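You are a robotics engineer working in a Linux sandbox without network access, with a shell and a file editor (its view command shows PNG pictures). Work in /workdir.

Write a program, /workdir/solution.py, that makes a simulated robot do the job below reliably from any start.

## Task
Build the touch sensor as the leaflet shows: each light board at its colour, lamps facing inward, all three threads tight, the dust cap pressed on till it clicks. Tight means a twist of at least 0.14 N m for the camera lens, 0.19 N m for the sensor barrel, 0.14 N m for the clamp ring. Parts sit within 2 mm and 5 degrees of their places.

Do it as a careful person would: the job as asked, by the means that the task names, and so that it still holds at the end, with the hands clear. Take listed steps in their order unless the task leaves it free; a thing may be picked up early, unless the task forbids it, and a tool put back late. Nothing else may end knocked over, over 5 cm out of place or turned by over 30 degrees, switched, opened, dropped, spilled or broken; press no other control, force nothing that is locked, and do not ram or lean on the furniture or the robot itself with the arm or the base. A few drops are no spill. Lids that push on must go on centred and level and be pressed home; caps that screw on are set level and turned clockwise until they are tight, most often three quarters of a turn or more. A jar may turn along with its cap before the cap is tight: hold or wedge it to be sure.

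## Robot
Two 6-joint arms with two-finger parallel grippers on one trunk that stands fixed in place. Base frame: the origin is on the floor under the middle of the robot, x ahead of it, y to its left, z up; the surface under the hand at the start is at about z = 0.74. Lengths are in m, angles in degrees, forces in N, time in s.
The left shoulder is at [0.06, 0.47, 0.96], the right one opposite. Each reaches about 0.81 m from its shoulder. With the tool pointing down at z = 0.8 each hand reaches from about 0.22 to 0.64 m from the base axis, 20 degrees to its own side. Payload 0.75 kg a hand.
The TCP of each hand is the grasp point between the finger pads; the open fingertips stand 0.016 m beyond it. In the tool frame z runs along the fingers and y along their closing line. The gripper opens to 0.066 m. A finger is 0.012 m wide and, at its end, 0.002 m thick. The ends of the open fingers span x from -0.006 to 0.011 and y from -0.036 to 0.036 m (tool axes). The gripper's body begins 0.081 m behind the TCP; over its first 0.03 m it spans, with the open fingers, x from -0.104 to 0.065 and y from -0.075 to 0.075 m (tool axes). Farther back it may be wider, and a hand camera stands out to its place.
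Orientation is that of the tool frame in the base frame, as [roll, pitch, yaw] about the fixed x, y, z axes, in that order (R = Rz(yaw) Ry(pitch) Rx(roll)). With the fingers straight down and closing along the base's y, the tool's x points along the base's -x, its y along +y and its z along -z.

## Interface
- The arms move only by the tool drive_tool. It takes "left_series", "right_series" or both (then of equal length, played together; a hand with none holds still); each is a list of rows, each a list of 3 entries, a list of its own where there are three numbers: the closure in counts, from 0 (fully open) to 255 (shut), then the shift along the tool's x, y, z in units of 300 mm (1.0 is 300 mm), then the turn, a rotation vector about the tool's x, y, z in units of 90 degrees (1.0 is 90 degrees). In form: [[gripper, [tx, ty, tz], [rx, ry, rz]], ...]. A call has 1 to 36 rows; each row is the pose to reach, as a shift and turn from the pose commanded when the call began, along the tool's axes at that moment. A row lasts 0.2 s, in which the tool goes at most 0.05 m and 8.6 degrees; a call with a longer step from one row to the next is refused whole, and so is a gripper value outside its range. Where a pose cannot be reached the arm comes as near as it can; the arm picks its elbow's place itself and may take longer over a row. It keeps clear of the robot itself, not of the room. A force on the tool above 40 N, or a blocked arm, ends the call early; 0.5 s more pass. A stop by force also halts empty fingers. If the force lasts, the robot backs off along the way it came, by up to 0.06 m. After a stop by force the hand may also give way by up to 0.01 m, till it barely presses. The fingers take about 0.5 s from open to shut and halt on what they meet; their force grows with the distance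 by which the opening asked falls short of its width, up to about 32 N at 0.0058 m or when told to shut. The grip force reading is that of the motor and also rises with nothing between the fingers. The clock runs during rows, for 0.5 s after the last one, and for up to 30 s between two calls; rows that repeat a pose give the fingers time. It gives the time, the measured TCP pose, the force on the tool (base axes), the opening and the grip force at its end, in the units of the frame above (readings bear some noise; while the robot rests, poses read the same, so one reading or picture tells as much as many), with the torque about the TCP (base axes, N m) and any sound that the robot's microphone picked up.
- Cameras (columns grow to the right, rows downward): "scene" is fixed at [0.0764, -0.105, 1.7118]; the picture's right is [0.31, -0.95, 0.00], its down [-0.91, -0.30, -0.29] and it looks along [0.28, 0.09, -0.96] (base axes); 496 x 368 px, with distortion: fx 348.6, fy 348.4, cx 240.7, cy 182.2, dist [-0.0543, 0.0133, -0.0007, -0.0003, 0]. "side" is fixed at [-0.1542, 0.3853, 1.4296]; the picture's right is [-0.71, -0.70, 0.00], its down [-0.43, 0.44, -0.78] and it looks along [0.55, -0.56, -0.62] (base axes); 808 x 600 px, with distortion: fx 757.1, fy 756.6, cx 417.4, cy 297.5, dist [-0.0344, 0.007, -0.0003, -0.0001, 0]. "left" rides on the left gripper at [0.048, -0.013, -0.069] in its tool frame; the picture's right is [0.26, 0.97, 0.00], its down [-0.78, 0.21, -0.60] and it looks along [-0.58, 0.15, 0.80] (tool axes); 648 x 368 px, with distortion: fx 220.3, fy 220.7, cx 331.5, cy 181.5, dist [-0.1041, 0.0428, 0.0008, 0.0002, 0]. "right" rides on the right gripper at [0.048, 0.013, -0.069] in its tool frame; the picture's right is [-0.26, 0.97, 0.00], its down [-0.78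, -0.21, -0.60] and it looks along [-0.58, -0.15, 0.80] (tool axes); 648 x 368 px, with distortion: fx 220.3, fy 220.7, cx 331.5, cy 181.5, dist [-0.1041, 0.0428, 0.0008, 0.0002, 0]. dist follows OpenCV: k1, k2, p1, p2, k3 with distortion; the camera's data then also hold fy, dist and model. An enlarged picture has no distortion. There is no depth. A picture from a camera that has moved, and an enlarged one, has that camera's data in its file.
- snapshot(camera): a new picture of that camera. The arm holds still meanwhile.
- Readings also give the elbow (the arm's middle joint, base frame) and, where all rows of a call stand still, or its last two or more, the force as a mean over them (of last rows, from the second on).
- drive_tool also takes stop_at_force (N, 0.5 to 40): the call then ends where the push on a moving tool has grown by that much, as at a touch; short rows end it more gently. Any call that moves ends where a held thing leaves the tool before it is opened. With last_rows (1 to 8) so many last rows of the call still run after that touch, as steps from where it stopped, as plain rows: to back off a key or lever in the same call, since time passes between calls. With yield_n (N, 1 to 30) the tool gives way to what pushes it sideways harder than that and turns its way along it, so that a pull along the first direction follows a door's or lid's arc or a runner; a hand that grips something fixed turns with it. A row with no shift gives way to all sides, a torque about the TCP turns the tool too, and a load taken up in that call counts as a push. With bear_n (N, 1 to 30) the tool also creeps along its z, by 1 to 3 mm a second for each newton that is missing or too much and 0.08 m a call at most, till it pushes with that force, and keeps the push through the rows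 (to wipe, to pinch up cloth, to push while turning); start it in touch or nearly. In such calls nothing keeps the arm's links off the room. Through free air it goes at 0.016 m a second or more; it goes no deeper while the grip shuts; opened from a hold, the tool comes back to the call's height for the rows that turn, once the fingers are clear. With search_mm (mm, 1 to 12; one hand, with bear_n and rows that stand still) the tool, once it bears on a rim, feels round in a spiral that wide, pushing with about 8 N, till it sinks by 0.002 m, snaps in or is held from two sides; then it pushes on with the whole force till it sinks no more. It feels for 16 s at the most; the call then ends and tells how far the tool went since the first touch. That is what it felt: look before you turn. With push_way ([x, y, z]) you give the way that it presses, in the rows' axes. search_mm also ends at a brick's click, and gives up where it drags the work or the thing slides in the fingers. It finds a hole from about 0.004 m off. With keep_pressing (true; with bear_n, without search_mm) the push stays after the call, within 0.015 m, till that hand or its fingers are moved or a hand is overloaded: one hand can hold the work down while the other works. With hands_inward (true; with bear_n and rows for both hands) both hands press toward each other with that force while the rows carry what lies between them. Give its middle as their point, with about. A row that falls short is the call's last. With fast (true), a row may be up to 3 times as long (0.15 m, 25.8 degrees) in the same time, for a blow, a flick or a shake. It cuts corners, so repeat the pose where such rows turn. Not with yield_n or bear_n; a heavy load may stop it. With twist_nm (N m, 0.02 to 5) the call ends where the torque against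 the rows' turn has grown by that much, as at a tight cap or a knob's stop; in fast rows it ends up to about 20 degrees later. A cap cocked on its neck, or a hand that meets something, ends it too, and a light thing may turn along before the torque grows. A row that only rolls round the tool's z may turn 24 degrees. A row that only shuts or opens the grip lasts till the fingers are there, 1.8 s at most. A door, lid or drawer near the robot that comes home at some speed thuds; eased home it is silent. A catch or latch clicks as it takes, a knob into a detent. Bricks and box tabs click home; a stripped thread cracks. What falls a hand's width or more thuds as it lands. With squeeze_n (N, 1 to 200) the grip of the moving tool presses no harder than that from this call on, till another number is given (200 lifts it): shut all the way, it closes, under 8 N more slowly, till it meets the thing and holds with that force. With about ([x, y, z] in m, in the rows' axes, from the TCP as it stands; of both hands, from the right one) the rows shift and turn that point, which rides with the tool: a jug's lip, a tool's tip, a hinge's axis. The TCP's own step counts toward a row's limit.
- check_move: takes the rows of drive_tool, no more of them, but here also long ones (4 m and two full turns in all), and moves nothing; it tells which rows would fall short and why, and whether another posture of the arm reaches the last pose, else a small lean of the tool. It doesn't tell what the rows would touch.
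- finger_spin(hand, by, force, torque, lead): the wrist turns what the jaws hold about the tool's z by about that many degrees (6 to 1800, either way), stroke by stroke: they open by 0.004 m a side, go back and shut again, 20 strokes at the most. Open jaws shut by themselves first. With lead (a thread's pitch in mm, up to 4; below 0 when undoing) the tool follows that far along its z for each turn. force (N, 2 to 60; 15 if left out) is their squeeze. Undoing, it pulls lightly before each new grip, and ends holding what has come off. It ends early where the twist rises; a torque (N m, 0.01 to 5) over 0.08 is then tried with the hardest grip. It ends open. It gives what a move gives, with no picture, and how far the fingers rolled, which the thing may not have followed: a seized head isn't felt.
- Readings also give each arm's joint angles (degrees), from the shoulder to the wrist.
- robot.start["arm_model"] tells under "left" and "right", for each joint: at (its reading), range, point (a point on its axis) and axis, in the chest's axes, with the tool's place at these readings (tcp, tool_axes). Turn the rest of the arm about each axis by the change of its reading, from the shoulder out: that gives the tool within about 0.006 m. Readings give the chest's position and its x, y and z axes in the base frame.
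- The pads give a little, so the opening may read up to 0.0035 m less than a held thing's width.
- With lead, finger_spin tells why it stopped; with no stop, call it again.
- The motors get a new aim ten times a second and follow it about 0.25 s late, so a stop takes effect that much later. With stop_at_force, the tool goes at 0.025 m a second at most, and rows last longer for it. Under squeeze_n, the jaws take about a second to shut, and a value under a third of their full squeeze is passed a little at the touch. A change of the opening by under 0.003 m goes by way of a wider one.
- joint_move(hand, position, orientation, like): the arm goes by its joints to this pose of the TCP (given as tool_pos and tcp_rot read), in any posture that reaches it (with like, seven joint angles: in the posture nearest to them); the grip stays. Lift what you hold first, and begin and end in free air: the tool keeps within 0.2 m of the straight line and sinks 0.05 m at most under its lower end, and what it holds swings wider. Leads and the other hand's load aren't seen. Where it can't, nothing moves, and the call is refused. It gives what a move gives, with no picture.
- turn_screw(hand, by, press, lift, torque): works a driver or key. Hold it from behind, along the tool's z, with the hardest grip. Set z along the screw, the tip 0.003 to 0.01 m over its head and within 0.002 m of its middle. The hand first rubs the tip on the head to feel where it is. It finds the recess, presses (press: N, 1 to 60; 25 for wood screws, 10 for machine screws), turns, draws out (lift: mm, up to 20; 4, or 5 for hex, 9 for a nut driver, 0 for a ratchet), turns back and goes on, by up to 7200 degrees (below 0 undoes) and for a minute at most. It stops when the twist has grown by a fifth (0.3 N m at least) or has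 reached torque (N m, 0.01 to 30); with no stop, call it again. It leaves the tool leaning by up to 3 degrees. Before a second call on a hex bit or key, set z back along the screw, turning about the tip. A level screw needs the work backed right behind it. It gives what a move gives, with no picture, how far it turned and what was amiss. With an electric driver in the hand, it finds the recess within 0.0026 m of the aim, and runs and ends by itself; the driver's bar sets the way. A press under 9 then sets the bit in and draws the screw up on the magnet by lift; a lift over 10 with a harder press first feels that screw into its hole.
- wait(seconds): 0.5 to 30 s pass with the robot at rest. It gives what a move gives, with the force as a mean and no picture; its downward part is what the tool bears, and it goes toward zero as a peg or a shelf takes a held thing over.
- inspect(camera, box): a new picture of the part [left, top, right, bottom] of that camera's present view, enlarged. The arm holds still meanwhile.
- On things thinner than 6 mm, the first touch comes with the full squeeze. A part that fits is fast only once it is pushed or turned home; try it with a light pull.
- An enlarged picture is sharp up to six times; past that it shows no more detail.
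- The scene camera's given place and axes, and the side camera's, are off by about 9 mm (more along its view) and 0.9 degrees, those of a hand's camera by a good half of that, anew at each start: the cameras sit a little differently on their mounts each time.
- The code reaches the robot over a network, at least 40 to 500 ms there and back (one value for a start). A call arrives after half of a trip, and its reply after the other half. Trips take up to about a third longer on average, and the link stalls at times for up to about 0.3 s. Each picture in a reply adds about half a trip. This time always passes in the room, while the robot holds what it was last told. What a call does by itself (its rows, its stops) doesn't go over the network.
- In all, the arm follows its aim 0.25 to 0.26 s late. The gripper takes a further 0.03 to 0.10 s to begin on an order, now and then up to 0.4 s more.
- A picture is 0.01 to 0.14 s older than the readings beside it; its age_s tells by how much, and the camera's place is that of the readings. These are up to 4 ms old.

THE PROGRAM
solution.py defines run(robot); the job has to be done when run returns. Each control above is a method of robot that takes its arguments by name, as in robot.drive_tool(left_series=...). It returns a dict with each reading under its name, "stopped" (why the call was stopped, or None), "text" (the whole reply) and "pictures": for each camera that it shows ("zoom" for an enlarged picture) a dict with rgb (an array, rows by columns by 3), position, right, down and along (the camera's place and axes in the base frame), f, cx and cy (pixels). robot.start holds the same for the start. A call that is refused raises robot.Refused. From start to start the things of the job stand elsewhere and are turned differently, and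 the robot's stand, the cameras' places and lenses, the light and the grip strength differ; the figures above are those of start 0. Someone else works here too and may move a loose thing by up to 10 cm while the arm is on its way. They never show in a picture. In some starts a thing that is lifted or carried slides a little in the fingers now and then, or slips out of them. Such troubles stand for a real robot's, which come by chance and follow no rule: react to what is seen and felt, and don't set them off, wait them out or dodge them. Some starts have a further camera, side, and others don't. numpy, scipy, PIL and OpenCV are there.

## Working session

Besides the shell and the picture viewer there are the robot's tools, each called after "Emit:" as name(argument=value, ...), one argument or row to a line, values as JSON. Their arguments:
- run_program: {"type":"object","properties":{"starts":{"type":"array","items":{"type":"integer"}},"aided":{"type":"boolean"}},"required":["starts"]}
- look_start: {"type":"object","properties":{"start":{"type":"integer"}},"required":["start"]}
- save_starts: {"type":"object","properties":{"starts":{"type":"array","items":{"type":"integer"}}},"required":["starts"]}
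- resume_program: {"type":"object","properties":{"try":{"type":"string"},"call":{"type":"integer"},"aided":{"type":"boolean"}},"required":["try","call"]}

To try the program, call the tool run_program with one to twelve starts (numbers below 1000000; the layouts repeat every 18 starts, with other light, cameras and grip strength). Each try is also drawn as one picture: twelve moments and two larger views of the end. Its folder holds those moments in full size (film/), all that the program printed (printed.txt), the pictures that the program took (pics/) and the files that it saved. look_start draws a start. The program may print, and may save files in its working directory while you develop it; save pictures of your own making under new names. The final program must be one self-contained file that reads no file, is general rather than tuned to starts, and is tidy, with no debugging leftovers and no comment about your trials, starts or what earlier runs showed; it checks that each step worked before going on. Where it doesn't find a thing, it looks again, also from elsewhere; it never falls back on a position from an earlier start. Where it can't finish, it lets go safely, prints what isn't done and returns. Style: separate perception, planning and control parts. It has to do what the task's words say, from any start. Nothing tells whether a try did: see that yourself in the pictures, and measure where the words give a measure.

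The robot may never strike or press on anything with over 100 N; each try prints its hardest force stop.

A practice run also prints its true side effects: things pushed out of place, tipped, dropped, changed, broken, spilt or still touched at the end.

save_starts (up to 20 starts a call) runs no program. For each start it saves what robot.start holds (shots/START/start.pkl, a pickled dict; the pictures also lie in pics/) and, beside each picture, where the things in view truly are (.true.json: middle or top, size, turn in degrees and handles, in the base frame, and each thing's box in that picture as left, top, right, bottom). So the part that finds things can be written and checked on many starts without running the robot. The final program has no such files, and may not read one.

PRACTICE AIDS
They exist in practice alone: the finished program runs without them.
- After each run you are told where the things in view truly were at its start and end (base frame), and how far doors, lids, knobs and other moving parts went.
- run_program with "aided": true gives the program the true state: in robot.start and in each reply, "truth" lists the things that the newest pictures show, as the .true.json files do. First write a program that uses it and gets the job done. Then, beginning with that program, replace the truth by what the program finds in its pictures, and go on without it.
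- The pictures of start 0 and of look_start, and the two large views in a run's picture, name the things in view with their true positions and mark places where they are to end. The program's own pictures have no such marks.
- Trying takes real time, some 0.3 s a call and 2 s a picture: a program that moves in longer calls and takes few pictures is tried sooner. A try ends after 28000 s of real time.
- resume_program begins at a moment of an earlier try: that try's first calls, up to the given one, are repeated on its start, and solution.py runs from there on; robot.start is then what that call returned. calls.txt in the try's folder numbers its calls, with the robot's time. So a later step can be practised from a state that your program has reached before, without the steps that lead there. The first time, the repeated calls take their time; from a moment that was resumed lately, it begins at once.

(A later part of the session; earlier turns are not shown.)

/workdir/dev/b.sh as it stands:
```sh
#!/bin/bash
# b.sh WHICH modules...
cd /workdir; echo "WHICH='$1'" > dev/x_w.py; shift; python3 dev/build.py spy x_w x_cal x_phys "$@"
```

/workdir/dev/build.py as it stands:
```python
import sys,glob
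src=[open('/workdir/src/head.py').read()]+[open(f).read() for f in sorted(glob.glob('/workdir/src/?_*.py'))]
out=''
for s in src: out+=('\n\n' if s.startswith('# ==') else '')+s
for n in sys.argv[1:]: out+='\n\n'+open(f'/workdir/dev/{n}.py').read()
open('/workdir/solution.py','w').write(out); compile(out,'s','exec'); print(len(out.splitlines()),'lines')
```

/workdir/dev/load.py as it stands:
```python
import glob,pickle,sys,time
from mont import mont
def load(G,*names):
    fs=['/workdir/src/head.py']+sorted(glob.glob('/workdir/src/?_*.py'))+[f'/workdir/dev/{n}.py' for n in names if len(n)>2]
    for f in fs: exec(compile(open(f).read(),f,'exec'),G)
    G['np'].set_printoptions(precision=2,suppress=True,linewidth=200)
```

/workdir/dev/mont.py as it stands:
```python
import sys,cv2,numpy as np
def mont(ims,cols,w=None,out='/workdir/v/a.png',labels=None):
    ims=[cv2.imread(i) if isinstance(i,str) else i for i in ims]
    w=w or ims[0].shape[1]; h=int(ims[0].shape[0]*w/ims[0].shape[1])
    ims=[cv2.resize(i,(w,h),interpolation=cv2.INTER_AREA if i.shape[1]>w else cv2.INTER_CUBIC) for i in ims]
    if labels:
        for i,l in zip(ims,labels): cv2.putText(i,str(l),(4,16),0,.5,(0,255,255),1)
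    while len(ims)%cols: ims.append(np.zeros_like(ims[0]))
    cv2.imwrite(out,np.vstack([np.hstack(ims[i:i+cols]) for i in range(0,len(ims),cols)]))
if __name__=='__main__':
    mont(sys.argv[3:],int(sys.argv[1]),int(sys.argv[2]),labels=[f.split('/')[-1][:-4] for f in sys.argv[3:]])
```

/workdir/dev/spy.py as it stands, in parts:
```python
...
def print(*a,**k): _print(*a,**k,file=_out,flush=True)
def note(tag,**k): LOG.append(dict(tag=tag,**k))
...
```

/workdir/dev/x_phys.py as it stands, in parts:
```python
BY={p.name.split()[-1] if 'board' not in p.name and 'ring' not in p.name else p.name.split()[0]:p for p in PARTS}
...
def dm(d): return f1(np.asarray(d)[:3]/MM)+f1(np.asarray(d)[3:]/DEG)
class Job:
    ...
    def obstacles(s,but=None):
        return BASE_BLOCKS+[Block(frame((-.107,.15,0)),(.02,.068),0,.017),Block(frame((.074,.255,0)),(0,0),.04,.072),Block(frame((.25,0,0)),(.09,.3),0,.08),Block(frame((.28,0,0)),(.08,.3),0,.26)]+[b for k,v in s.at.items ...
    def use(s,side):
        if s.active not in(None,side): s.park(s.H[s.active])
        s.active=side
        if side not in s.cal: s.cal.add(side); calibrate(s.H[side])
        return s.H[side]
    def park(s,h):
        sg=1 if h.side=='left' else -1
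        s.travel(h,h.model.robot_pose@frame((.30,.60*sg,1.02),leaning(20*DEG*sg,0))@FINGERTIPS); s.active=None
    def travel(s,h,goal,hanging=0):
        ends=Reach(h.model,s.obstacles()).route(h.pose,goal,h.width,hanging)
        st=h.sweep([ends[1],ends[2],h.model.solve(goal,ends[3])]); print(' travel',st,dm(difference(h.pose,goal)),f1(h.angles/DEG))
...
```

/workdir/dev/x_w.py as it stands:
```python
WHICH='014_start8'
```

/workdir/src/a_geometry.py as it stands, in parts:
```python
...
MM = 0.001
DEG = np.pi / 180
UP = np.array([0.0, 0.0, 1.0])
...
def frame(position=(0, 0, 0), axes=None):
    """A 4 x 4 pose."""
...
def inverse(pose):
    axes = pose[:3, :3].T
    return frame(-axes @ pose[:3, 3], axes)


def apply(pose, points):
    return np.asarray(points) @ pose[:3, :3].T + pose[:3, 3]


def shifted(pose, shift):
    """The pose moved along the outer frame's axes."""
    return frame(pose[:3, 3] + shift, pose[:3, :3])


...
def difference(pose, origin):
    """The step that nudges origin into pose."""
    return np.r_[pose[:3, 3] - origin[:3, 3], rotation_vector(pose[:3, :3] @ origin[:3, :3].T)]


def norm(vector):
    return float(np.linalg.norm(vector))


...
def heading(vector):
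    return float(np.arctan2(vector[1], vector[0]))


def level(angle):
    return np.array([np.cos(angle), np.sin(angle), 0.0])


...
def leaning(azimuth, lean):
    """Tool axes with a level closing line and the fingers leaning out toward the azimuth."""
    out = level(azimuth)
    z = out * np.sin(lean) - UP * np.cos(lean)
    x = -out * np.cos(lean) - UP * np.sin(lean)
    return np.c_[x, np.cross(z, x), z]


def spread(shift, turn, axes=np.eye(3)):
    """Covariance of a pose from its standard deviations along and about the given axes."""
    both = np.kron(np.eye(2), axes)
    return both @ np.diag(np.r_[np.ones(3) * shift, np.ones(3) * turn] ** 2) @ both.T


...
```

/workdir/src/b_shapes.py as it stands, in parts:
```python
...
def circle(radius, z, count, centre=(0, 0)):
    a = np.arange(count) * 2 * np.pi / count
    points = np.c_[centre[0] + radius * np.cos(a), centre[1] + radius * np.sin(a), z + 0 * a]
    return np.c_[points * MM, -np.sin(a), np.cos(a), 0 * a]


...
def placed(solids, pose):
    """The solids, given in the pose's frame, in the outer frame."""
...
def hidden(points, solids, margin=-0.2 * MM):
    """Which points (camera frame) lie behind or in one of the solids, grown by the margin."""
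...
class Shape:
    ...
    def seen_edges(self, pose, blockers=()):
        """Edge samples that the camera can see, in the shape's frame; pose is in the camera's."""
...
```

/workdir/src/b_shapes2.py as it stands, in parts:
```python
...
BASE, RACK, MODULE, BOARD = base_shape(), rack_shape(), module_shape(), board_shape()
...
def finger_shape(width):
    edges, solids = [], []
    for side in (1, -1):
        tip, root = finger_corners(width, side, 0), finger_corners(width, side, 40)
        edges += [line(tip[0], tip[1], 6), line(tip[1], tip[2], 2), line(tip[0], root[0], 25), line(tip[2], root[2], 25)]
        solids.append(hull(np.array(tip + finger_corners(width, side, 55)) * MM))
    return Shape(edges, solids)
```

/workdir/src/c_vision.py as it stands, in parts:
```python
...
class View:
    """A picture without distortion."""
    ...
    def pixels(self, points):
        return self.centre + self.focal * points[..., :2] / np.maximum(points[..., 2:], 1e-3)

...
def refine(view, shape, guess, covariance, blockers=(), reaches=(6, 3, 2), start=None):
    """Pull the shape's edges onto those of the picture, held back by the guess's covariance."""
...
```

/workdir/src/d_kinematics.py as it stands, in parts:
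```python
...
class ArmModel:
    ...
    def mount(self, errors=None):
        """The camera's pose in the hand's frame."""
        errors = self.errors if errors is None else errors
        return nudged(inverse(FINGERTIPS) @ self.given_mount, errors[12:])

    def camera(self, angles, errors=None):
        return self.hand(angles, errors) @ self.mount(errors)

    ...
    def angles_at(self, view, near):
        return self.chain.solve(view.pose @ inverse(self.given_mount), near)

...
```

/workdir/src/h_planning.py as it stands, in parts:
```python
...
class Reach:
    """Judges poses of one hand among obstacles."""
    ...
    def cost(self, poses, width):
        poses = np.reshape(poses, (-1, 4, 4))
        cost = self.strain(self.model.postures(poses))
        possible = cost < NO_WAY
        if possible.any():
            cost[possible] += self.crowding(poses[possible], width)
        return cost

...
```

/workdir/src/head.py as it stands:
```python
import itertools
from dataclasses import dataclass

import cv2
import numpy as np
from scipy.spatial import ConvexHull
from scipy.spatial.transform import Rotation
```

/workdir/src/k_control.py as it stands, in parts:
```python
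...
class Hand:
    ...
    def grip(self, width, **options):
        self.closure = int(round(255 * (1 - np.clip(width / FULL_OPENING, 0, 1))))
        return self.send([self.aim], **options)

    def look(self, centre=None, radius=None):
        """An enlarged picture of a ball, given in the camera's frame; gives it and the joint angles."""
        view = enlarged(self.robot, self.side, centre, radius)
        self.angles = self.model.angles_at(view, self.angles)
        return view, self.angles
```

Emit:
resume_program(
  try="014_start8",
  call=63,
  aided=true,
)

```text
start 8: the program ran to its end; ended at 303 s after 68 calls; force stops 0; side effects: ts camera is still touched; picture: runs/022_start8/film.png
truly, at the start (base frame, m): camera module middle [0.35, -0.057, 0.751], turned 165.0 degrees; diffuser ring middle [0.586, -0.026, 0.746], turned 165.0 degrees; red light board middle [0.392, 0.102, 0.76], turned -90.0 degrees; green light board middle [0.392, 0.198, 0.76], turned -90.0 degrees; blue light board middle [0.392, 0.15, 0.76], turned -90.0 degrees; clear window middle [0.383, 0.044, 0.746], turned -87.0 degrees; gel dome middle [0.369, -0.238, 0.749], turned 180.0 degrees; camera lens middle [0.474, -0.229, 0.746], turned -177.0 degrees; sensor barrel middle [0.406, -0.152, 0.761], turned -76.0 degrees; clamp ring middle [0.55, 0.099, 0.749], turned -60.0 degrees; dust cap middle [0.521, -0.161, 0.749], turned 170.0 degrees; tennis ball middle [0.573, 0.255, 0.777], turned -90.0 degrees; orange plug middle [0.494, 0.358, 0.746], turned -90.0 degrees; orange lead middle [0.396, 0.4, 0.743]; orange plug middle [0.494, 0.442, 0.746], turned -90.0 degrees
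truly, at the end (base frame, m): camera module middle [0.498, -0.002, 0.786], turned 180.0 degrees; diffuser ring middle [0.586, -0.026, 0.746], turned 165.0 degrees; red light board middle [0.392, 0.102, 0.76], turned -90.0 degrees; green light board middle [0.392, 0.198, 0.76], turned -90.0 degrees; blue light board middle [0.392, 0.15, 0.76], turned -90.0 degrees; clear window middle [0.383, 0.044, 0.746], turned -87.0 degrees; gel dome middle [0.369, -0.238, 0.749], turned 180.0 degrees; camera lens middle [0.474, -0.229, 0.746], turned -177.0 degrees; sensor barrel middle [0.406, -0.152, 0.761], turned -76.0 degrees; clamp ring middle [0.55, 0.099, 0.749], turned -60.0 degrees; dust cap middle [0.521, -0.161, 0.749], turned 170.0 degrees; sensor leaflet middle [0.766, 0.021, 0.873], turned -90.0 degrees; tennis ball middle [0.573, 0.255, 0.777], turned -90.0 degrees; orange plug middle [0.494, 0.358, 0.746], turned -90.0 degrees; orange lead middle [0.396, 0.4, 0.743]; white cloth tray middle [0.558, -0.425, 0.757], turned -90.0 degrees
real 191 s, cpu 1 s
```

```bash
cd /workdir; cut -c1-110 runs/022_start8/out.txt
```

```text
[-0.68  0.73 -0.  ] [-0.71  0.71  0.  ]
TRY 0 tilt True [0.2 0.4 0. ]
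 inhand module 0.67 82 [ 0.   0.  -0.1][-0.1  0.1  0. ] sd [0.9 0.4 1.6][2.1 2.5 2.2] w 16.9
  land t 132 [ 2.5  0.2 25.1][-1.8 -2.2  0. ] press [ 0.2 -1.1  0.6] F [1.8 0.3 5.4] w 16.9
  push t 135 [-2.3  2.8 26. ][-2.2 -2.3 -0.1] press [ 0.1 -0.3  0.2] F [ 21.6 -18.4  -6.1] w 16.9
  down t 139 [ 0.6  1.2 18.1][0.1 0.  0.1] press [-0.6 -0.2  0.3] F [-14.9  13.8   2. ] w 16.9
TRY 1 tilt False [ 0.2 -0.7  0. ]
  over t 146 [ 1.2 -1.3 30.6][-0.  -0.5 -0. ] press [ 0.1 -0.1  0.3] F [ 24.8 -21.   -5. ] w 16.9
  down t 150 [ 0.1  2.1 17.1][ 0.1  0.2 -0.1] press [-0.  0. -0.] F [-2.8  1.5  5. ] w 16.9
TRY 2 tilt True [0.5 0.2 0. ]
  land t 156 [ 1.7  0.3 23.3][-1.7 -1.8 -0.1] press [ 0.4 -1.1 -0. ] F [11.4 -6.2 12.3] w 16.9
  push t 159 [-2.7  1.3 25.9][-2.3 -2.3 -0.1] press [-0.2  0.1 -0.2] F [ 22.3 -17.6  -5.3] w 16.9
  down t 164 [ 1.7 -1.4 24.8][-0.4 -0.3 -0. ] press [-0.1  0.6 -1.9] F [-18.9  15.8   5.8] w 16.9
TRY 3 tilt False [-0.3  0.3  0. ]
  over t 170 [-0.2  0.7 28.8][-0.1 -0.1 -0.2] press [0. 0. 0.] F [ 24.2 -21.6  -6.4] w 16.9
  down t 173 [ 1.   1.1 19.7][0.2 0.1 0.1] press [ 0.7 -0.8  0.4] F [-25.   22.5   4.9] w 16.9
TRY 4 tilt True [0.2 0.1 0. ]
 inhand module 0.68 82 [-0.  0.  0.][-0.2  0.  -0.3] sd [0.9 0.4 1.6][2.1 2.4 2.2] w 16.9
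  land t 180 [ 4.  -2.4 25.1][-2.7 -2.3  0.2] press [ 0.1  0.2 -0.2] F [12.9 -9.7  6.3] w 16.9
  push t 184 [-1.2  2.4 25.9][-2.5 -2.8  0.1] press [-1.2  0.4 -0.3] F [ 21.9 -17.8  -5. ] w 16.9
  down t 189 [ 0.9  1.3 19.6][-0.  -0.2  0.1] press [-0.5 -1.1  1.1] F [-23.8  20.4   4.1] w 16.9
TRY 5 tilt False [0.  0.3 0. ]
  over t 195 [ 1.2  0.1 30.2][-0.2  0.   0.2] press [-0.8  0.2 -1.6] F [ 25.  -21.4  -5.4] w 16.9
  down t 199 [ 0.1  1.3 18.7][ 0.1  0.1 -0.1] press [-0.7 -0.7  0. ] F [ 3.2 -1.3  4.4] w 16.9
TRY 6 tilt True [-0.4 -0.1  0. ]
  land t 206 [ 4.1 -4.5 25.4][-2.6 -2.5  0.1] press [-0.2  0.1 -0.3] F [ 4.1 -3.5  3.8] w 16.9
  push t 210 [-1.2  3.2 25.8][-2.4 -2.5  0.1] press [0. 0. 0.] F [ 21.8 -18.9  -5.9] w 16.9
  down t 215 [ 1.   1.1 21.3][ 0.3 -0.1  0.1] press [-0.6 -0.7  0.1] F [-16.9  16.8   4.9] w 16.9
TRY 7 tilt False [-0.2  0.3  0. ]
  over t 221 [ 1.2 -0.1 31.3][-0.1 -0.   0. ] press [-0.6  0.9 -3. ] F [ 23.7 -20.2  -5.2] w 16.9
  down t 226 [ 0.   1.3 19.7][0.  0.1 0.1] press [-0.2 -0.2 -0. ] F [ 8.4 -5.8  4.6] w 16.9
TRY 8 tilt True [ 0.  -0.1  0. ]
 inhand module 0.70 82 [ 0.  -0.  -0.1][-0.   0.1  0.1] sd [0.8 0.4 1.6][2.  2.3 2.2] w 16.9
  land t 232 [ 2.  -1.2 24.9][-2.  -2.3  0. ] press [-0.6  0.  -2.1] F [ 2.6 -1.9  6.2] w 16.9
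  push t 236 [-1.1  2.5 25.6][-2.3 -2.3 -0.2] press [-0.6  0.9 -2.2] F [ 21.5 -18.2  -5.3] w 16.9
  down t 240 [ 1.2  1.3 19.9][ 0.1 -0.2  0.2] press [-0.7 -1.   0.8] F [-18.1  16.5   3.7] w 16.9
TRY 9 tilt False [-0.4 -0.1  0. ]
  over t 246 [-0.1 -1.3 29.5][ 0.  -0.1  0.1] press [-0.2  1.  -1.5] F [ 23.3 -20.6  -5.6] w 16.9
  down t 250 [-0.2  1.6 18.1][0.2 0.2 0.2] press [-0.1 -0.1  0.1] F [-4.2  2.4  4.1] w 16.9
TRY 10 tilt True [ 0.  -0.1  0. ]
  land t 257 [ 1.9 -2.9 24.7][-2.3 -2.1 -0.1] press [-0.5  0.5 -1.2] F [ 3.5 -4.6  4.9] w 16.9
  push t 261 [-0.7  3.1 25.5][-2.2 -2.2  0. ] press [-0.5  0.7 -1.9] F [ 22.4 -19.2  -5.5] w 16.9
  down t 265 [ 0.8  1.5 19.9][ 0.5  0.  -0.1] press [-0.3 -0.9  0.3] F [-23.7  20.5   3.1] w 16.9
TRY 11 tilt False [0.6 0.5 0. ]
  over t 271 [ 0.1 -0.7 29.6][-0.1 -0.1 -0.1] press [ 0. -0.  0.] F [ 25.  -20.7  -5.4] w 16.9
  down t 275 [ 0.1 -0.8 24.7][-0.4  0.   0. ] press [-0.7  0.9 -4.3] F [-4.3  3.5  7.3] w 16.9
TRY 12 tilt True [-1.4 -0.9  0. ]
 inhand module 0.68 82 [-0.   0.1  0. ][-0.2 -0.   0. ] sd [0.8 0.4 1.6][2.1 2.4 2.2] w 16.9
  land t 282 [ 1.7 -3.5 26.6][-2.3 -2.3 -0. ] press [-0.8  0.7 -2. ] F [ 21.6 -18.7  -6.3] w 16.9
  push t 286 [-2.   1.8 25.8][-2.4 -2.3 -0.1] press [-0.7  0.9 -2.2] F [ 19.  -15.4  -5.7] w 16.9
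  down t 291 [ 1.2  0.9 23.4][0.2 0.  0.1] press [-1.3 -2.   0.1] F [-17.   17.1   6.6] w 16.9
TRY 13 tilt False [-0.1 -0.2  0. ]
  over t 296 [ 1.  -0.  29.1][-0.1 -0.2 -0.1] press [0. 0. 0.] F [ 24.9 -21.2  -5.7] w 16.9
  down t 300 [-0.2  1.2 17. ][0.1 0.1 0.1] press [0. 0. 0.] F [-21.4  20.    4.9] w 16.9
```

```bash
cd /workdir; cat > dev/over.py <<'E'
def draw(v,items,scale=1):
    im=np.ascontiguousarray(v.rgb[...,::-1].clip(0,255).astype(np.uint8)); im=(255*(im/255.)**.7).astype(np.uint8); im=cv2.resize(im,None,fx=scale,fy=scale,interpolation=cv2.INTER_CUBIC)
    for shape,pose,bl,col in items:
        for p in v.pixels(apply(pose,shape.seen_edges(pose,bl)[:,:3])): cv2.circle(im,tuple(int(round(x*16)) for x in (p+.5)*scale-.5),20,col,-1,cv2.LINE_AA,4)
    return im
def loadkeep(path):
    import types; m=types.ModuleType('solution'); m.__dict__.update(globals())
    class U(pickle.Unpickler):
        def find_class(s,mod,name): return (lambda:None) if name=='_spy' else globals()[name] if name in globals() and not mod.startswith(('numpy','scipy')) else super().find_class(mod,name)
    return U(open(path,'rb')).load()
E
cat > /tmp/a.py <<'E'
import sys; sys.path.insert(0,'/workdir/dev')
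from load import *; load(globals(),'over','x_phys')
n,start,truth,J=loadkeep('/workdir/runs/014_start8/keep_mod.pkl'); h=J.H[J.active]; M=h.model
L=pickle.load(open('/workdir/runs/022_start8/log.pkl','rb')); ims=[]
for i,e in enumerate(L):
    if e['tag']=='fit':
        c=L[i-1]; v=View(c['pics']['zoom']); q=M.angles_at(v,h.angles); C=inverse(M.camera(q)); bl=e['bl'][:2]+placed(MODULE.solids,e['pose'])
        f=refine(v,BASE,C,spread(1.5*MM,.3*DEG),bl,(10,8,5,3,2)); print(f.support,f.count,dm(difference(M.camera(q)@f.pose,np.eye(4))),v.size,v.focal)
        ims.append(draw(v,[(BASE,C,bl,(0,0,255)),(BASE,f.pose,bl,(0,255,0)),(MODULE,e['pose'],e['bl'][:2],(255,255,0))]))
mont(ims[:2],1,1100); print(J.held, M.errors/np.r_[[DEG]*6,[MM]*3,[DEG]*3,[MM]*3,[DEG]*3])
E
python3 /tmp/a.py; grep -v "base 0\.[789]" runs/014_start8/out.txt | head -20 | cut -c1-150
```

```text
0.8340696216019041 141 [0.2 0.1 0.2][ 0.1 -0.1  0. ] [648 372] 794.0
0.8349280741141304 133 [0.  0.1 0.1][ 0.  -0.1 -0. ] [648 372] 794.0
0.8399991384918153 141 [-0.   0.   0.2][ 0.1 -0.1 -0. ] [648 372] 794.0
0.8467500410992514 135 [ 0.2 -0.1  0.2][ 0.1 -0.1 -0. ] [648 372] 794.0
[[-0.01 -0.9  -0.44  0.01]
 [-1.    0.    0.01 -0.  ]
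 [-0.01  0.44 -0.9   0.01]
 [ 0.    0.    0.    1.  ]] [ 0.19 -0.12 -0.8  -2.77  2.09 -2.16 -2.06 -5.79 -7.31  0.1   0.4  -0.56 -4.35  1.34  0.18 -0.15  0.4   0.07]
left fingers 0.99 [-0.02 -1.19 -0.94] [-0.   -0.31  0.06] [0.08 0.14 0.33 0.41 0.42 0.18]
left fingers 0.99 [ 0.03 -1.02  0.29] [-0.06 -0.4   0.15] [0.07 0.17 0.51 0.22 0.51 0.27]
left [ 0.19 -0.12 -0.8  -2.77  2.09 -2.16 -2.06 -5.79 -7.31  0.1   0.4  -0.56 -4.35  1.34  0.18 -0.15  0.4   0.07]
 travel None [-0.7  1.5  2.1][ 0.2 -0.4 -0.1] [-30.5 -16.8 114.9   3.   80.   -7.8]
right fingers 0.97 [-0.93 -1.43 -1.03] [-0.07  0.48 -0.09] [0.07 0.13 0.3  0.21 0.38 0.16]
right fingers 0.87 [-0.74 -1.03 -0.29] [-0.1   0.08  0.06] [0.08 0.17 0.55 0.22 0.54 0.28]
right [ 0.28  0.2  -0.35 -3.15  0.56  3.79 -2.77  7.2  -3.85 -0.33 -0.29  0.83 -1.26  3.36 -1.24 -0.05 -0.01  0.33]
KEEP cal call 47
PICK module left lean 25 cost 1.6 Hold(azimuth=0, width=0.0178, low=0.011)
 travel None [-1.5  0.6  0.7][-0.3 -0.2  0. ] [-30.3 -16.3 114.7   3.1  81.4 -13.1]
 travel None [-3.3  0.7 -2.2][ 0.3  0.2 -0.5] [ 54.3  49.2  66.8  27.2  49.  -61.6]
 locate module 0.81 110 [-0.   0.2 -0.8][ 0.5 -0.3  0.3] at [-148.   -56.8   -0.8][ -0.3  -0.8 165.3]
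 locate module 0.69 110 [ 0.  -0.1 -0.1][ 0.1 -0.   0. ] at [-148.   -56.9   -0.9][ -0.3  -1.  165.3]
 settle 4 [-0.4  0.3 -0.1][0.2 0.1 0.2]
 grip 16.9 32.4 [-0.3 -0.3  0. ][ 0. -0.  0.]
 inhand module 0.66 80 [ 1.3 -0.4 -0.2][ 0.6  0.9 -0.5] sd [0.9 0.5 1.7][2.3 2.4 2.4] w 16.9
 travel None [-1.9  1.3 -3.2][ 0.1  0.3 -0.4] [ 40.3  56.8  48.6  24.7  57.5 -55.8]
 inhand module 0.70 82 [ 0.2  0.  -0.2][-0.2  0.2 -0.2] sd [0.8 0.4 1.6][2.  2.4 2.2] w 16.9
KEEP mod call 63
  z 26.8 [-0.3  1.1 -0. ][0.3 0.1 0.2] press [-0.1 -0.3  0.2] F [-2.9  1.7  4.6]
```

View /workdir/v/a.png

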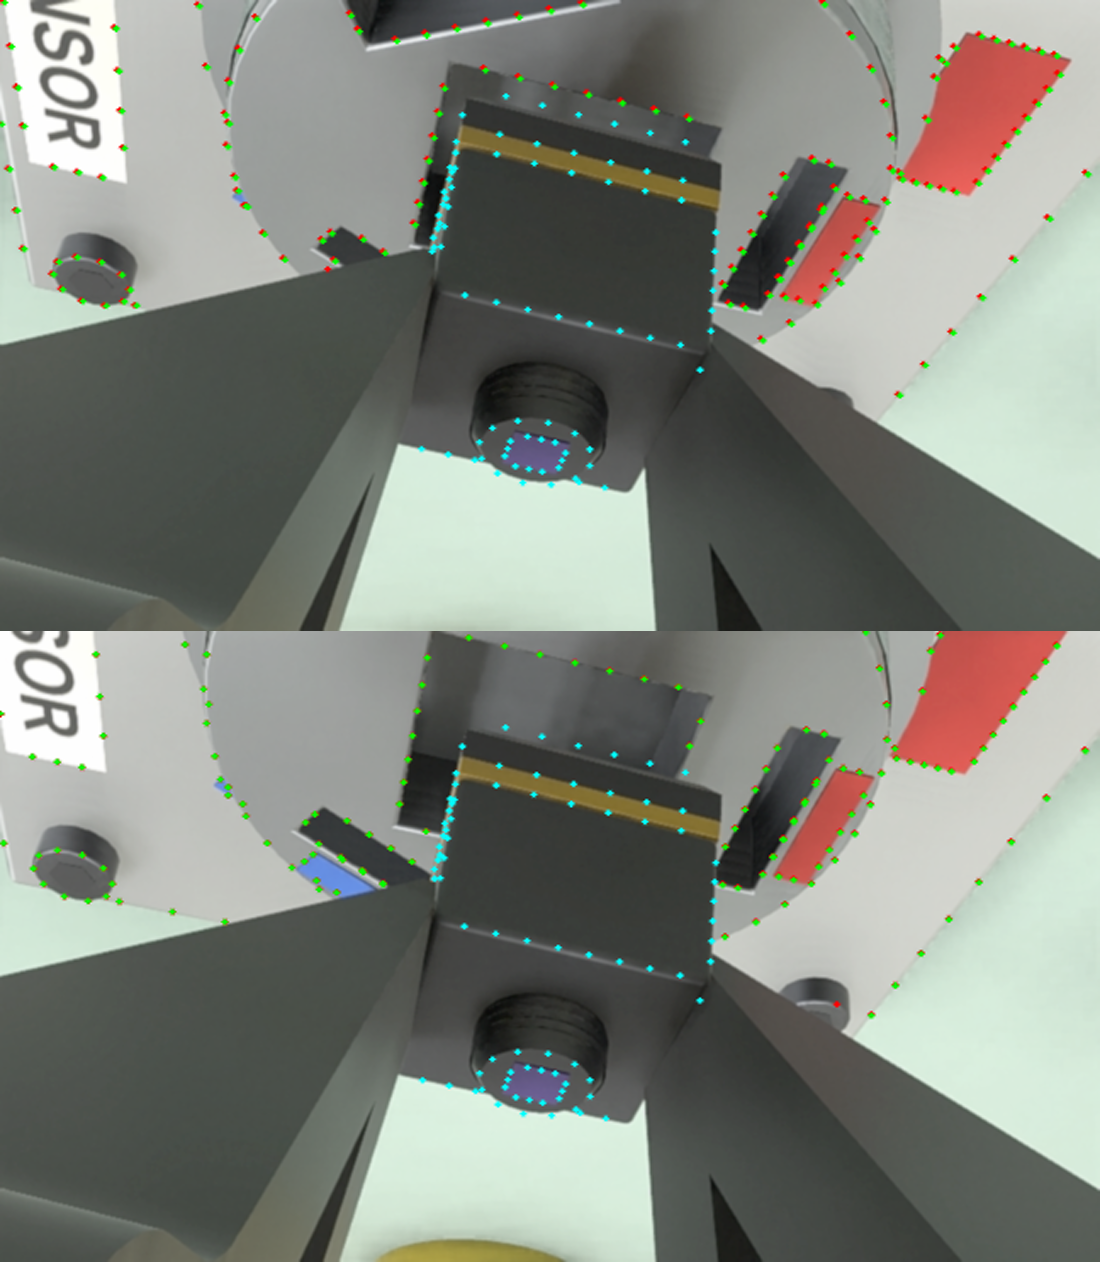

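```bash
cd /workdir; cat dev/fitparts.py dev/x_views.py; ls runs/ | tr '\n' ' '
```

```text
import sys; sys.path.insert(0,'/workdir/dev')
from load import *; load(globals(),'bundle')
def rounded(r,z0,dr,dz,count,a0=5,a1=85):
    a=np.linspace(a0,a1,count)*DEG; n=np.c_[np.cos(a)/dr,np.sin(a)/dz]; n/=np.linalg.norm(n,axis=1)[:,None]
    return np.c_[(r-dr+dr*np.cos(a))*MM,(z0+dz*np.sin(a))*MM,n]
def tube(inner,outer,low,high,sides=16):
    a=np.arange(sides+1)*2*np.pi/sides
    return [hull(np.array([(r*np.cos(b),r*np.sin(b),z) for r in(inner/np.cos(np.pi/sides),outer) for b in a[i:i+2] for z in(low,high)])*MM) for i in range(sides)]
def uprights(deep,wide,low,high,count): return np.vstack([line((i*deep/2,j*wide/2,low),(i*deep/2,j*wide/2,high),count) for i in(1,-1) for j in(1,-1)])
def module(p):
    w=p['w']; return Shape([rectangle(0,p['wt'],p['wt'],p['h'],(8,8)),uprights(p['wu'],p['wu'],5,p['h'],6),rectangle(0,w,w,p['z0'],(6,6)),rectangle(0,p['wb'],p['wb'],p['b0'],(6,6)),rectangle(0,p['wb'],p['wb'],p['b1'],(6,6)),circle(p['rn'],p['hn'],12),rectangle(0,p['s'],p['s'],p['hs'],(3,3))],[block((-8.8,-8.8,0),(8.8,8.8,p['h']-.1)),prism(4,0,p['hn']-.1)])
def lens(p): return Shape([circle(p['rt'],p['h'],36),circle(p['rg'],p['hg'],24),circle(p['rb'],p['zb'],24)],[prism(7.3,.5,10)],[wall(p['r'],2,10,7)])
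def ring(p): return Shape([circle(p['rt'],p['h'],40),circle(p['ri'],p['hi'],30),circle(p['rc'],p['h'],20),circle(p['r'],0.2,30),circle(p['rj'],p['zj'],20)],tube(9.9,12.7,0.2,p['h']-.1)+tube(8.8,10,1,10.8),[wall(p['r'],1.5,10.5,6)])
def barrel(p): return Shape([circle(p['rt'],p['h'],48),circle(p['ri'],p['hi'],40),circle(p['rl'],p['hl'],36),circle(p['rs'],p['hs'],36),circle(p['r'],p['z0'],40)],tube(25,28.2,.5,p['hs']-.3)+tube(24.5,25.5,30,p['h']-.2),[wall(p['r'],3,30,12)])
def window(p): return Shape([circle(p['r'],p['h'],48),circle(p['rb'],p['z0'],48)],[],[wall(p['r'],2,10,4)])
def dome(p): return Shape([circle(p['r'],p['hf'],48),circle(p['r'],p['z0'],36),circle(p['rd'],p['hf'],24)],[prism(22.2,0.3,p['hf']-.1),prism(p['rd']-.2,0,p['z1']),prism(p['rd']-3,0,p['z1']+p['dz']*.6)],[wall(p['rd'],4,p['z1'],3),rounded(p['rd'],p['z1'],p['dr'],p['dz'],22)])
def clamp(p): return Shape([circle(p['rt'],p['h'],56),circle(p['ri'],p['hi'],36),circle(p['rc'],p['h'],20),circle(p['ri'],p['hl'],24),circle(p['rb'],p['z0'],40)],tube(26.5,28.7,0.3,p['h']-.1)+tube(19.6,27,p['hl']+.1,p['hi']-.1),[wall(p['r'],2,15,7)])
def cap(p): return Shape([circle(p['rt'],p['h'],56),circle(p['r'],p['z0'],40)],[prism(21.4,0.3,p['h']-.1)],[wall(p['r'],2,15,7)])
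def board(p):
    t,w,h=p['t'],p['w'],p['h']; E=[rectangle(0,t,w,h,(3,10)),uprights(t,w,p['lo'],h,10)]; S=[block((-t/2+.1,-w/2+.1,0),(t/2-.1,w/2-.1,h-.1)),block((-15,-20,0),(15,20,p['lo']))]
    for y in(-p['dy'],0,p['dy']):
        x=-t/2-p['lx']; a,b,c=p['lw']/2,p['l0'],p['l1']
        E.append(outline([(x,y-a,b),(x,y+a,b),(x,y+a,c),(x,y-a,c)],(2,2))); E.append(line((-t/2,y-a,c),(-t/2,y+a,c),2)); S.append(block((x+.1,y-a+.1,b+.1),(0,y+a-.1,c-.1)))
    return Shape(E,S)
SPEC={'camera module':(module,dict(w=18,wt=17.8,wu=17.9,h=17.6,z0=.2,wb=18.2,b0=3.2,b1=5.2,rn=3.9,hn=22,s=3.7,hs=22)),
'camera lens':(lens,dict(rt=7.4,h=11.8,rg=5.3,hg=11.8,rb=7.9,zb=.5,r=8)),
'diffuser ring':(ring,dict(rt=12.9,h=12,ri=8.7,hi=11,rc=9.7,r=13,rj=8.7,zj=1)),
'sensor barrel':(barrel,dict(rt=26,h=42,ri=23.7,hi=41,rl=20.5,hl=35,rs=28.3,hs=34,r=28.5,z0=.3)),
'clear window':(window,dict(r=23,h=12,rb=23,z0=0.1)),
'gel dome':(dome,dict(r=22.5,hf=3,z0=0.1,rd=17.5,z1=9,dr=12,dz=10)),
'clamp ring':(clamp,dict(rt=29,h=18,ri=19,hi=17,rc=20,hl=12,rb=29.3,z0=.5,r=29.5)),
'dust cap':(cap,dict(rt=21.6,h=17.3,r=22,z0=.2)),
'board':(board,dict(t=3,w=16,h=29,lo=11,dy=4.6,lx=1,lw=3.2,l0=21.5,l1=25.5))}
D=pickle.load(open('dev/parts.pkl','rb'))
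def fit(key,free=None,show=8,**over):
    make,par=SPEC[key]; par={**par,**over}; items=[];poses=[];pri=[];cams=[]
    for e in D:
        if e['tag']!='part' or key not in e['name']: continue
        v=View(e['pic']); t=e['t']; P=e['P'].copy(); P[2]=t['foot_top_z'][0]-.74
        M=yawed(t['yaw']*DEG if key=='camera module' else 0,P+([.001,0,0]))
        e=dict(e,camera=shifted(e['camera'],[0,0,.0007])); est=Estimate(M,spread([1.5*MM,1.5*MM,.3*MM if key!='board' else .7*MM],np.array([.15,.15,1.5])*DEG*(1 if key!='board' else 5))).within(inverse(e['camera']))
        if not v.holds(v.pixels(est.position),40) or est.position[2]>.2 or est.position[2]<.03 or v.focal<300: continue
        bl=placed(finger_shape(e['width']).solids,inverse(e['mount']))
        f=search(v,make(par),est.pose,est.loosened(.7*MM,0).covariance,bl)[0]
        if f.count<40 or f.support<.25: continue
        items.append((v,len(poses),make,bl)); poses.append(f.pose); pri.append((est.pose,est.covariance)); cams.append((e['camera'],M))
    par,poses=bundle(items,par,free or list(par),poses,[10,8,6,4,3,3,2],pri,pw=.5)
    print(key,len(items),'support',np.array([refine(v,make(par),poses[g],spread(.002,1*DEG),bl,(2,2)).support for v,g,_,bl in items]))
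    print('  offs',' '.join(str((difference(C@P,M)[:3]/MM).round(1)) for (C,M),P in zip(cams,poses)))
    ims=[draw(v,make(par),poses[g],bl=bl,gamma=.6) for v,g,_,bl in items]
    out=[]
    for im,(v,g,_,_) in list(zip(ims,items))[:show]:
        U=v.pixels(apply(poses[g],make(par).seen_edges(poses[g])[:,:3])); c=(U.min(0)+U.max(0))/2; r=(U.max(0)-U.min(0)).max()/2+10; k=160/r
        out.append(cv2.warpAffine(im,np.array([[k,0,160-k*c[0]],[0,k,160-k*c[1]]]),(320,320),flags=cv2.INTER_CUBIC))
    while len(out)<show: out.append(np.zeros((320,320,3),np.uint8))
    return out
if __name__=='__main__':
    ims=[]
    for k in sys.argv[1:]: ims+=fit([s for s in SPEC if k in s][0],show=4)
    mont(ims,4)
def go(robot):
    B,H=setup(robot); T=dict(robot.truth)
    for h in H.values():
        calibrate(h)
        for name,t in T.items():
            if not any(k in name for k in('camera','diffuser','board','barrel','window','dome','clamp','dust')): continue
            P=np.array(t['centre'])-B
            if (P[1]>0)!=(h.side=='left'): continue
            r=max(t['size'])*.62+.005
            for da,lean,z,off in((-50,0,.06,0),(0,30,.05,15),(60,15,.05,10),(10,-15,.05,-5)) if 'board' not in name else ((40,0,.05,0),(0,25,.05,15),(-140,5,.05,5)) if 'green' not in name else ((100,5,.05,5),(40,-15,.05,0)):
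                M=viewpose(h,P,da,lean,z+(.015 if 'barrel' in name else 0),off)
                h.glide([shifted(h.pose,[0,0,.03]),shifted(M,[0,0,.03]),M] if norm(M[:3,3]-h.pose[:3,3])>.08 else [M])
                v,q=h.look(apply(inverse(h.model.camera(h.angles)),P),r)
                note('part',name=name,view=v,camera=h.model.camera(q),P=P,t=t,mount=h.model.mount(),width=h.width)
                if 'board' in name:
                    v,q=h.look(apply(inverse(h.model.camera(h.angles)),P),.07); note('rack',view=v,camera=h.model.camera(q),P=np.array(T['blue light board']['centre'])-B,mount=h.model.mount(),width=h.width)
        park(h)
    for e in LOG:
        if 'view' in e: e['pic']=dict(rgb=e['view'].raw,f=e['view'].focal,cx=e['view'].centre[0],cy=e['view'].centre[1],position=e['view'].pose[:3,3],right=e['view'].pose[:3,0],down=e['view'].pose[:3,1],along=e['view'].pose[:3,2]); del e['view']
_vi=View.__init__
def _v2(s,p): _vi(s,p); s.raw=p['rgb']
View.__init__=_v2
002_start0 003_start0 004_start0 005_start0 005_start1 005_start2 005_start3 005_start4 005_start5 005_start6 005_start7 005_start8 006_start12 006_start13 006_start15 007_start2 007_start4 008_start4 009_start4 010_start4 011_start2 012_start12 012_start2 013_start2 013_start8 014_start2 014_start8 015_start4 016_start4 017_start8 018_start4 019_start8 020_start0 020_start8 021_start8 022_start8 
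```

```bash
cd /workdir; cat dev/bundle.py; cat > dev/x_views.py <<'E'
def go(robot):
    J=Job(robot); 
    for side in('left','right'):
        h=J.use(side); h.grip(.066); R=Reach(h.model,J.obstacles())
        for k,p in BY.items():
            P=J.at[k]; T=apply(P,UP*p.height/2)
            if k in('green',) or (T[1]>0)!=(side=='left'): continue
            for el,das in((28,(0,20,-20,40,-40,60,-60)),(30,(-75,-60,-90,75,60,90)),(45,(60,45,75,30)),(45,(-60,-45,-75,-30)),(65,(0,30,-30)),(85,(0,30,-30))):
                found=None
                for dist,da,off in itertools.product((.095,.11,.125,.14,.16,.18),das,(0,10,-8,18)):
                    az=heading(T-h.model.shoulder)+da*DEG; C0=h.model.mount(); base=np.arctan2(-(frame(axes=leaning(az,0))@C0)[2,2],norm((frame(axes=leaning(az,0))@C0)[:2,2]))
                    A=frame(axes=leaning(az,base-(el+off)*DEG)); eye=T-dist*(level(az)*np.cos(el*DEG)-UP*np.sin(el*DEG)); M=shifted(A,eye-(A@C0)[:3,3])
                    if M[2,3]<.012 or R.cost(np.array([M,shifted(M,-UP*.006)]),.066).max()>2: continue
                    eyeC=inverse(M@C0); pts=apply(eyeC,T+np.array([level(a)*p.radius*1.1 for a in np.arange(8)*np.pi/4]))
                    bl=placed(finger_shape(.066).solids,inverse(C0))+[s for kk,v in J.at.items() if kk!=k for s in placed(BY[kk].shape.solids,eyeC@v)]+placed(BASE.solids,eyeC)
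                    if hidden(pts,bl).sum()>1: continue
                    found=M; break
                if found is None: print(k,el,'none'); continue
                J.travel(h,found); v,q=h.look(apply(inverse(h.model.camera(h.angles)),T),np.hypot(p.radius,p.height/2)*1.05+.004)
                note('part',k=k,n=robot.n,camera=h.model.camera(q),P=P,mount=h.model.mount(),width=h.width,el=el)
        J.park(h)
E
dev/b.sh none x_views
```

```text
"""Offline fit of shape dimensions: items = [(view, group, make(par)->Shape, blockers)], poses per group (camera<-thing)."""
from scipy.optimize import least_squares
def all_edges(shape,pose):
    eye=inverse(pose)[:3,3]; r,z,out,up=shape.profile.T
    c=(out*r+up*(z-eye[2]))/np.maximum(out*norm(eye[:2]),1e-9); S=[shape.edges]; ok=[np.ones(len(shape.edges),bool)]
    for side in(-1,1):
        a=heading(eye)+side*np.arccos(np.clip(c,-1,1)); P=np.c_[r*np.cos(a),r*np.sin(a),z]; N=np.c_[out*np.cos(a),out*np.sin(a),up]
        t=np.cross(N,P-eye); t/=np.linalg.norm(t,axis=1,keepdims=True)+1e-12; S.append(np.c_[P,t]); ok.append(np.abs(c)<1)
    return np.vstack(S),np.concatenate(ok)
def bundle(items,par,free,poses,reaches,priors=None,pw=.3,verbose=True):
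    par=dict(par); poses=[p.copy() for p in poses]
    for R in reaches:
        obs=[]
        for v,g,make,bl in items:
            sh=make(par); M=poses[g]; E,ok=all_edges(sh,M); P=apply(M,E[:,:3])
            ok&=~hidden(P,placed(sh.solids,M))&~hidden(P,bl,.4*MM)&v.holds(v.pixels(P),R+3)&(P[:,2]>.015); i=np.nonzero(ok)[0]
            if len(i)<5: obs.append(None); continue
            n=v.normals(P[i],E[i,3:]@M[:3,:3].T); uv=v.pixels(P[i]); wh,stg=v.edge_candidates(uv,n,R)
            b=(stg*np.exp(-.5*(wh/(R*.6))**2)).argmax(1); r=np.arange(len(i)); wh,stg=wh[r,b],stg[r,b]; k=stg>.15
            obs.append((i[k],uv[k]+n[k]*wh[k,None],n[k],stg[k]))
        nf=len(free); sc=np.array([MM]*3+[DEG]*3)
        def one(j,sh,M):
            i,uv,n,w=obs[j]; return w*((items[j][0].pixels(apply(M,all_edges(sh,M)[0][i,:3]))-uv)*n).sum(1)
        p0=np.array([par[k] for k in free])
        for it in range(4):
            H=np.zeros((nf+6*len(poses),)*2); b=np.zeros(len(H)); allr=[]; cache={}
            for j,(v,g,make,bl) in enumerate(items):
                if obs[j] is None: continue
                if make not in cache: cache[make]=(make(par),[make({**par,k:par[k]+1e-3}) for k in free])
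                sh,shs=cache[make]; M=poses[g]; r=one(j,sh,M); allr.append(r)
                J=np.array([(one(j,s2,M)-r)/1e-3 for s2 in shs]+[(one(j,sh,nudged(M,e*sc*1e-3))-r)/1e-3 for e in np.eye(6)]).T
                w=1/(1+(r/max(.35,R/5))**2); idx=np.r_[np.arange(nf),nf+6*g+np.arange(6)].astype(int)
                H[np.ix_(idx,idx)]+=J.T@(J*w[:,None]); b[idx]-=J.T@(w*r)
            H[np.arange(nf),np.arange(nf)]+=pw**2; b[:nf]-=pw**2*(np.array([par[k] for k in free])-p0)
            for g,M in enumerate(poses):
                s=slice(nf+6*g,nf+6*g+6); H[s,s]+=np.eye(6)*1e-3
                if priors: 
                    W=np.linalg.inv(priors[g][1]/np.outer(sc,sc)); H[s,s]+=W; b[s]-=W@(difference(M,priors[g][0])/sc)
            x=np.linalg.solve(H,b)
            for k,d in zip(free,x): par[k]+=d
            poses=[nudged(M,x[nf+6*g:][:6]*sc) for g,M in enumerate(poses)]
    if verbose: print('median res %.3f n %d'%(np.median(np.abs(np.concatenate(allr))),len(np.concatenate(allr))),{k:round(float(par[k]),2) for k in free})
    return par,poses
def draw(v,shape,pose,im=None,bl=(),col=(0,255,255),gamma=1):
    if im is None: im=(255*np.clip(v.rgb[:,:,::-1]/255,0,1)**gamma).astype(np.uint8).copy()
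    for u in v.pixels(apply(pose,shape.seen_edges(pose,bl)[:,:3])):
        if np.abs(u).max()<5000: cv2.circle(im,tuple(int(x) for x in u*16),10,col,-1,cv2.LINE_AA,4)
    return im
1254 lines
```

Emit:
run_program(
  starts=[2,9,11],
  aided=true,
)

```text
start 2: the program ran to its end; ended at 444 s after 175 calls; force stops 3, the hardest at 40 N; side effects: none; picture: runs/023_start2/film.png
truly, at the start (base frame, m): camera module middle [0.535, 0.13, 0.751], turned 159.0 degrees; diffuser ring middle [0.509, 0.004, 0.746], turned -34.0 degrees; red light board middle [0.342, 0.102, 0.76], turned -90.0 degrees; green light board middle [0.342, 0.198, 0.76], turned -90.0 degrees; blue light board middle [0.342, 0.15, 0.76], turned -90.0 degrees; clear window middle [0.469, 0.089, 0.746], turned 138.0 degrees; gel dome middle [0.35, -0.166, 0.749], turned -79.0 degrees; camera lens middle [0.357, -0.246, 0.746], turned 56.0 degrees; sensor barrel middle [0.415, 0.283, 0.761], turned 161.0 degrees; clamp ring middle [0.343, -0.08, 0.749], turned 136.0 degrees; dust cap middle [0.441, -0.187, 0.749], turned 31.0 degrees; tennis ball middle [0.523, 0.255, 0.777], turned -90.0 degrees; orange plug middle [0.444, 0.358, 0.746], turned -90.0 degrees; orange lead middle [0.346, 0.4, 0.743]; orange plug middle [0.444, 0.442, 0.746], turned -90.0 degrees
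truly, at the end (base frame, m): camera module middle [0.535, 0.13, 0.751], turned 159.0 degrees; diffuser ring middle [0.509, 0.004, 0.746], turned -34.0 degrees; red light board middle [0.342, 0.102, 0.76], turned -90.0 degrees; green light board middle [0.342, 0.198, 0.76], turned -90.0 degrees; blue light board middle [0.342, 0.15, 0.76], turned -90.0 degrees; clear window middle [0.469, 0.089, 0.746], turned 138.0 degrees; gel dome middle [0.35, -0.166, 0.749], turned -79.0 degrees; camera lens middle [0.357, -0.246, 0.746], turned 56.0 degrees; sensor barrel middle [0.416, 0.282, 0.761], turned 161.0 degrees; clamp ring middle [0.343, -0.08, 0.749], turned 136.0 degrees; dust cap middle [0.441, -0.187, 0.749], turned 31.0 degrees; green lead middle [0.346, 0.543, 0.743]; green plug middle [0.445, 0.585, 0.747], turned -90.0 degrees; white plug middle [0.444, 0.645, 0.746], turned -90.0 degrees; green plug middle [0.445, 0.501, 0.747], turned -90.0 degrees; orange lead middle [0.346, 0.4, 0.743]
real 426 s, cpu 6 s

start 9: the program ran to its end; ended at 515 s after 179 calls; force stops 0; side effects: none; picture: runs/023_start9/film.png
truly, at the start (base frame, m): camera module middle [0.402, 0.3, 0.751], turned 57.0 degrees; diffuser ring middle [0.503, -0.064, 0.746], turned 69.0 degrees; red light board middle [0.342, 0.202, 0.76], turned -90.0 degrees; green light board middle [0.342, 0.298, 0.76], turned -90.0 degrees; blue light board middle [0.342, 0.25, 0.76], turned -90.0 degrees; clear window middle [0.359, -0.002, 0.746], turned -160.0 degrees; gel dome middle [0.352, -0.09, 0.749], turned 13.0 degrees; camera lens middle [0.378, 0.101, 0.746], turned 98.0 degrees; sensor barrel middle [0.315, 0.113, 0.761], turned 177.0 degrees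; clamp ring middle [0.484, 0.2, 0.749], turned 76.0 degrees; dust cap middle [0.435, -0.092, 0.749], turned -132.0 degrees; tennis ball middle [0.523, 0.355, 0.777], turned -90.0 degrees; orange plug middle [0.444, 0.458, 0.746], turned -90.0 degrees; orange lead middle [0.346, 0.5, 0.743]; orange plug middle [0.444, 0.542, 0.746], turned -90.0 degrees; green plug middle [0.445, 0.601, 0.747], turned -90.0 degrees
truly, at the end (base frame, m): camera module middle [0.402, 0.3, 0.751], turned 57.0 degrees; diffuser ring middle [0.503, -0.064, 0.746], turned 69.0 degrees; red light board middle [0.342, 0.202, 0.76], turned -90.0 degrees; green light board middle [0.342, 0.298, 0.76], turned -90.0 degrees; blue light board middle [0.342, 0.25, 0.76], turned -90.0 degrees; clear window middle [0.359, -0.002, 0.746], turned -160.0 degrees; gel dome middle [0.352, -0.09, 0.749], turned 13.0 degrees; camera lens middle [0.378, 0.101, 0.746], turned 98.0 degrees; sensor barrel middle [0.315, 0.113, 0.761], turned 177.0 degrees; clamp ring middle [0.484, 0.2, 0.749], turned 76.0 degrees; dust cap middle [0.435, -0.092, 0.749], turned -132.0 degrees; green lead middle [0.346, 0.643, 0.743]; orange lead middle [0.346, 0.5, 0.743]; green plug middle [0.445, 0.601, 0.747], turned -90.0 degrees; orange plug middle [0.444, 0.542, 0.746], turned -90.0 degrees; green plug middle [0.445, 0.685, 0.747], turned -90.0 degrees
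real 457 s, cpu 6 s

start 11: the program ran to its end; ended at 470 s after 171 calls; force stops 0; side effects: none; picture: runs/023_start11/film.png
truly, at the start (base frame, m): camera module middle [0.38, 0.271, 0.751], turned -83.0 degrees; diffuser ring middle [0.377, 0.157, 0.746], turned 157.0 degrees; red light board middle [0.342, 0.152, 0.76], turned -90.0 degrees; green light board middle [0.342, 0.248, 0.76], turned -90.0 degrees; blue light board middle [0.342, 0.2, 0.76], turned -90.0 degrees; clear window middle [0.278, -0.124, 0.746], turned 85.0 degrees; gel dome middle [0.368, -0.135, 0.749], turned 93.0 degrees; camera lens middle [0.564, 0.031, 0.746], turned -127.0 degrees; sensor barrel middle [0.418, 0.337, 0.761], turned 59.0 degrees; clamp ring middle [0.421, -0.055, 0.749], turned 165.0 degrees; dust cap middle [0.469, -0.167, 0.749], turned 20.0 degrees; tennis ball middle [0.523, 0.305, 0.777], turned -90.0 degrees; orange plug middle [0.444, 0.408, 0.746], turned -90.0 degrees; orange lead middle [0.346, 0.45, 0.743]; orange plug middle [0.444, 0.492, 0.746], turned -90.0 degrees; green plug middle [0.445, 0.551, 0.747], turned -90.0 degrees
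truly, at the end (base frame, m): camera module middle [0.38, 0.271, 0.751], turned -83.0 degrees; diffuser ring middle [0.377, 0.157, 0.746], turned 157.0 degrees; red light board middle [0.342, 0.152, 0.76], turned -90.0 degrees; green light board middle [0.342, 0.248, 0.76], turned -90.0 degrees; blue light board middle [0.342, 0.2, 0.76], turned -90.0 degrees; clear window middle [0.278, -0.124, 0.746], turned 85.0 degrees; gel dome middle [0.368, -0.135, 0.749], turned 93.0 degrees; camera lens middle [0.564, 0.031, 0.746], turned -127.0 degrees; sensor barrel middle [0.418, 0.337, 0.761], turned 59.0 degrees; clamp ring middle [0.421, -0.055, 0.749], turned 165.0 degrees; dust cap middle [0.469, -0.167, 0.749], turned 20.0 degrees; green lead middle [0.346, 0.593, 0.743]; green plug middle [0.445, 0.635, 0.747], turned -90.0 degrees; green plug middle [0.445, 0.551, 0.747], turned -90.0 degrees; orange lead middle [0.346, 0.45, 0.743]; white plug middle [0.443, 0.695, 0.746], turned -90.0 degrees
real 423 s, cpu 6 s
```

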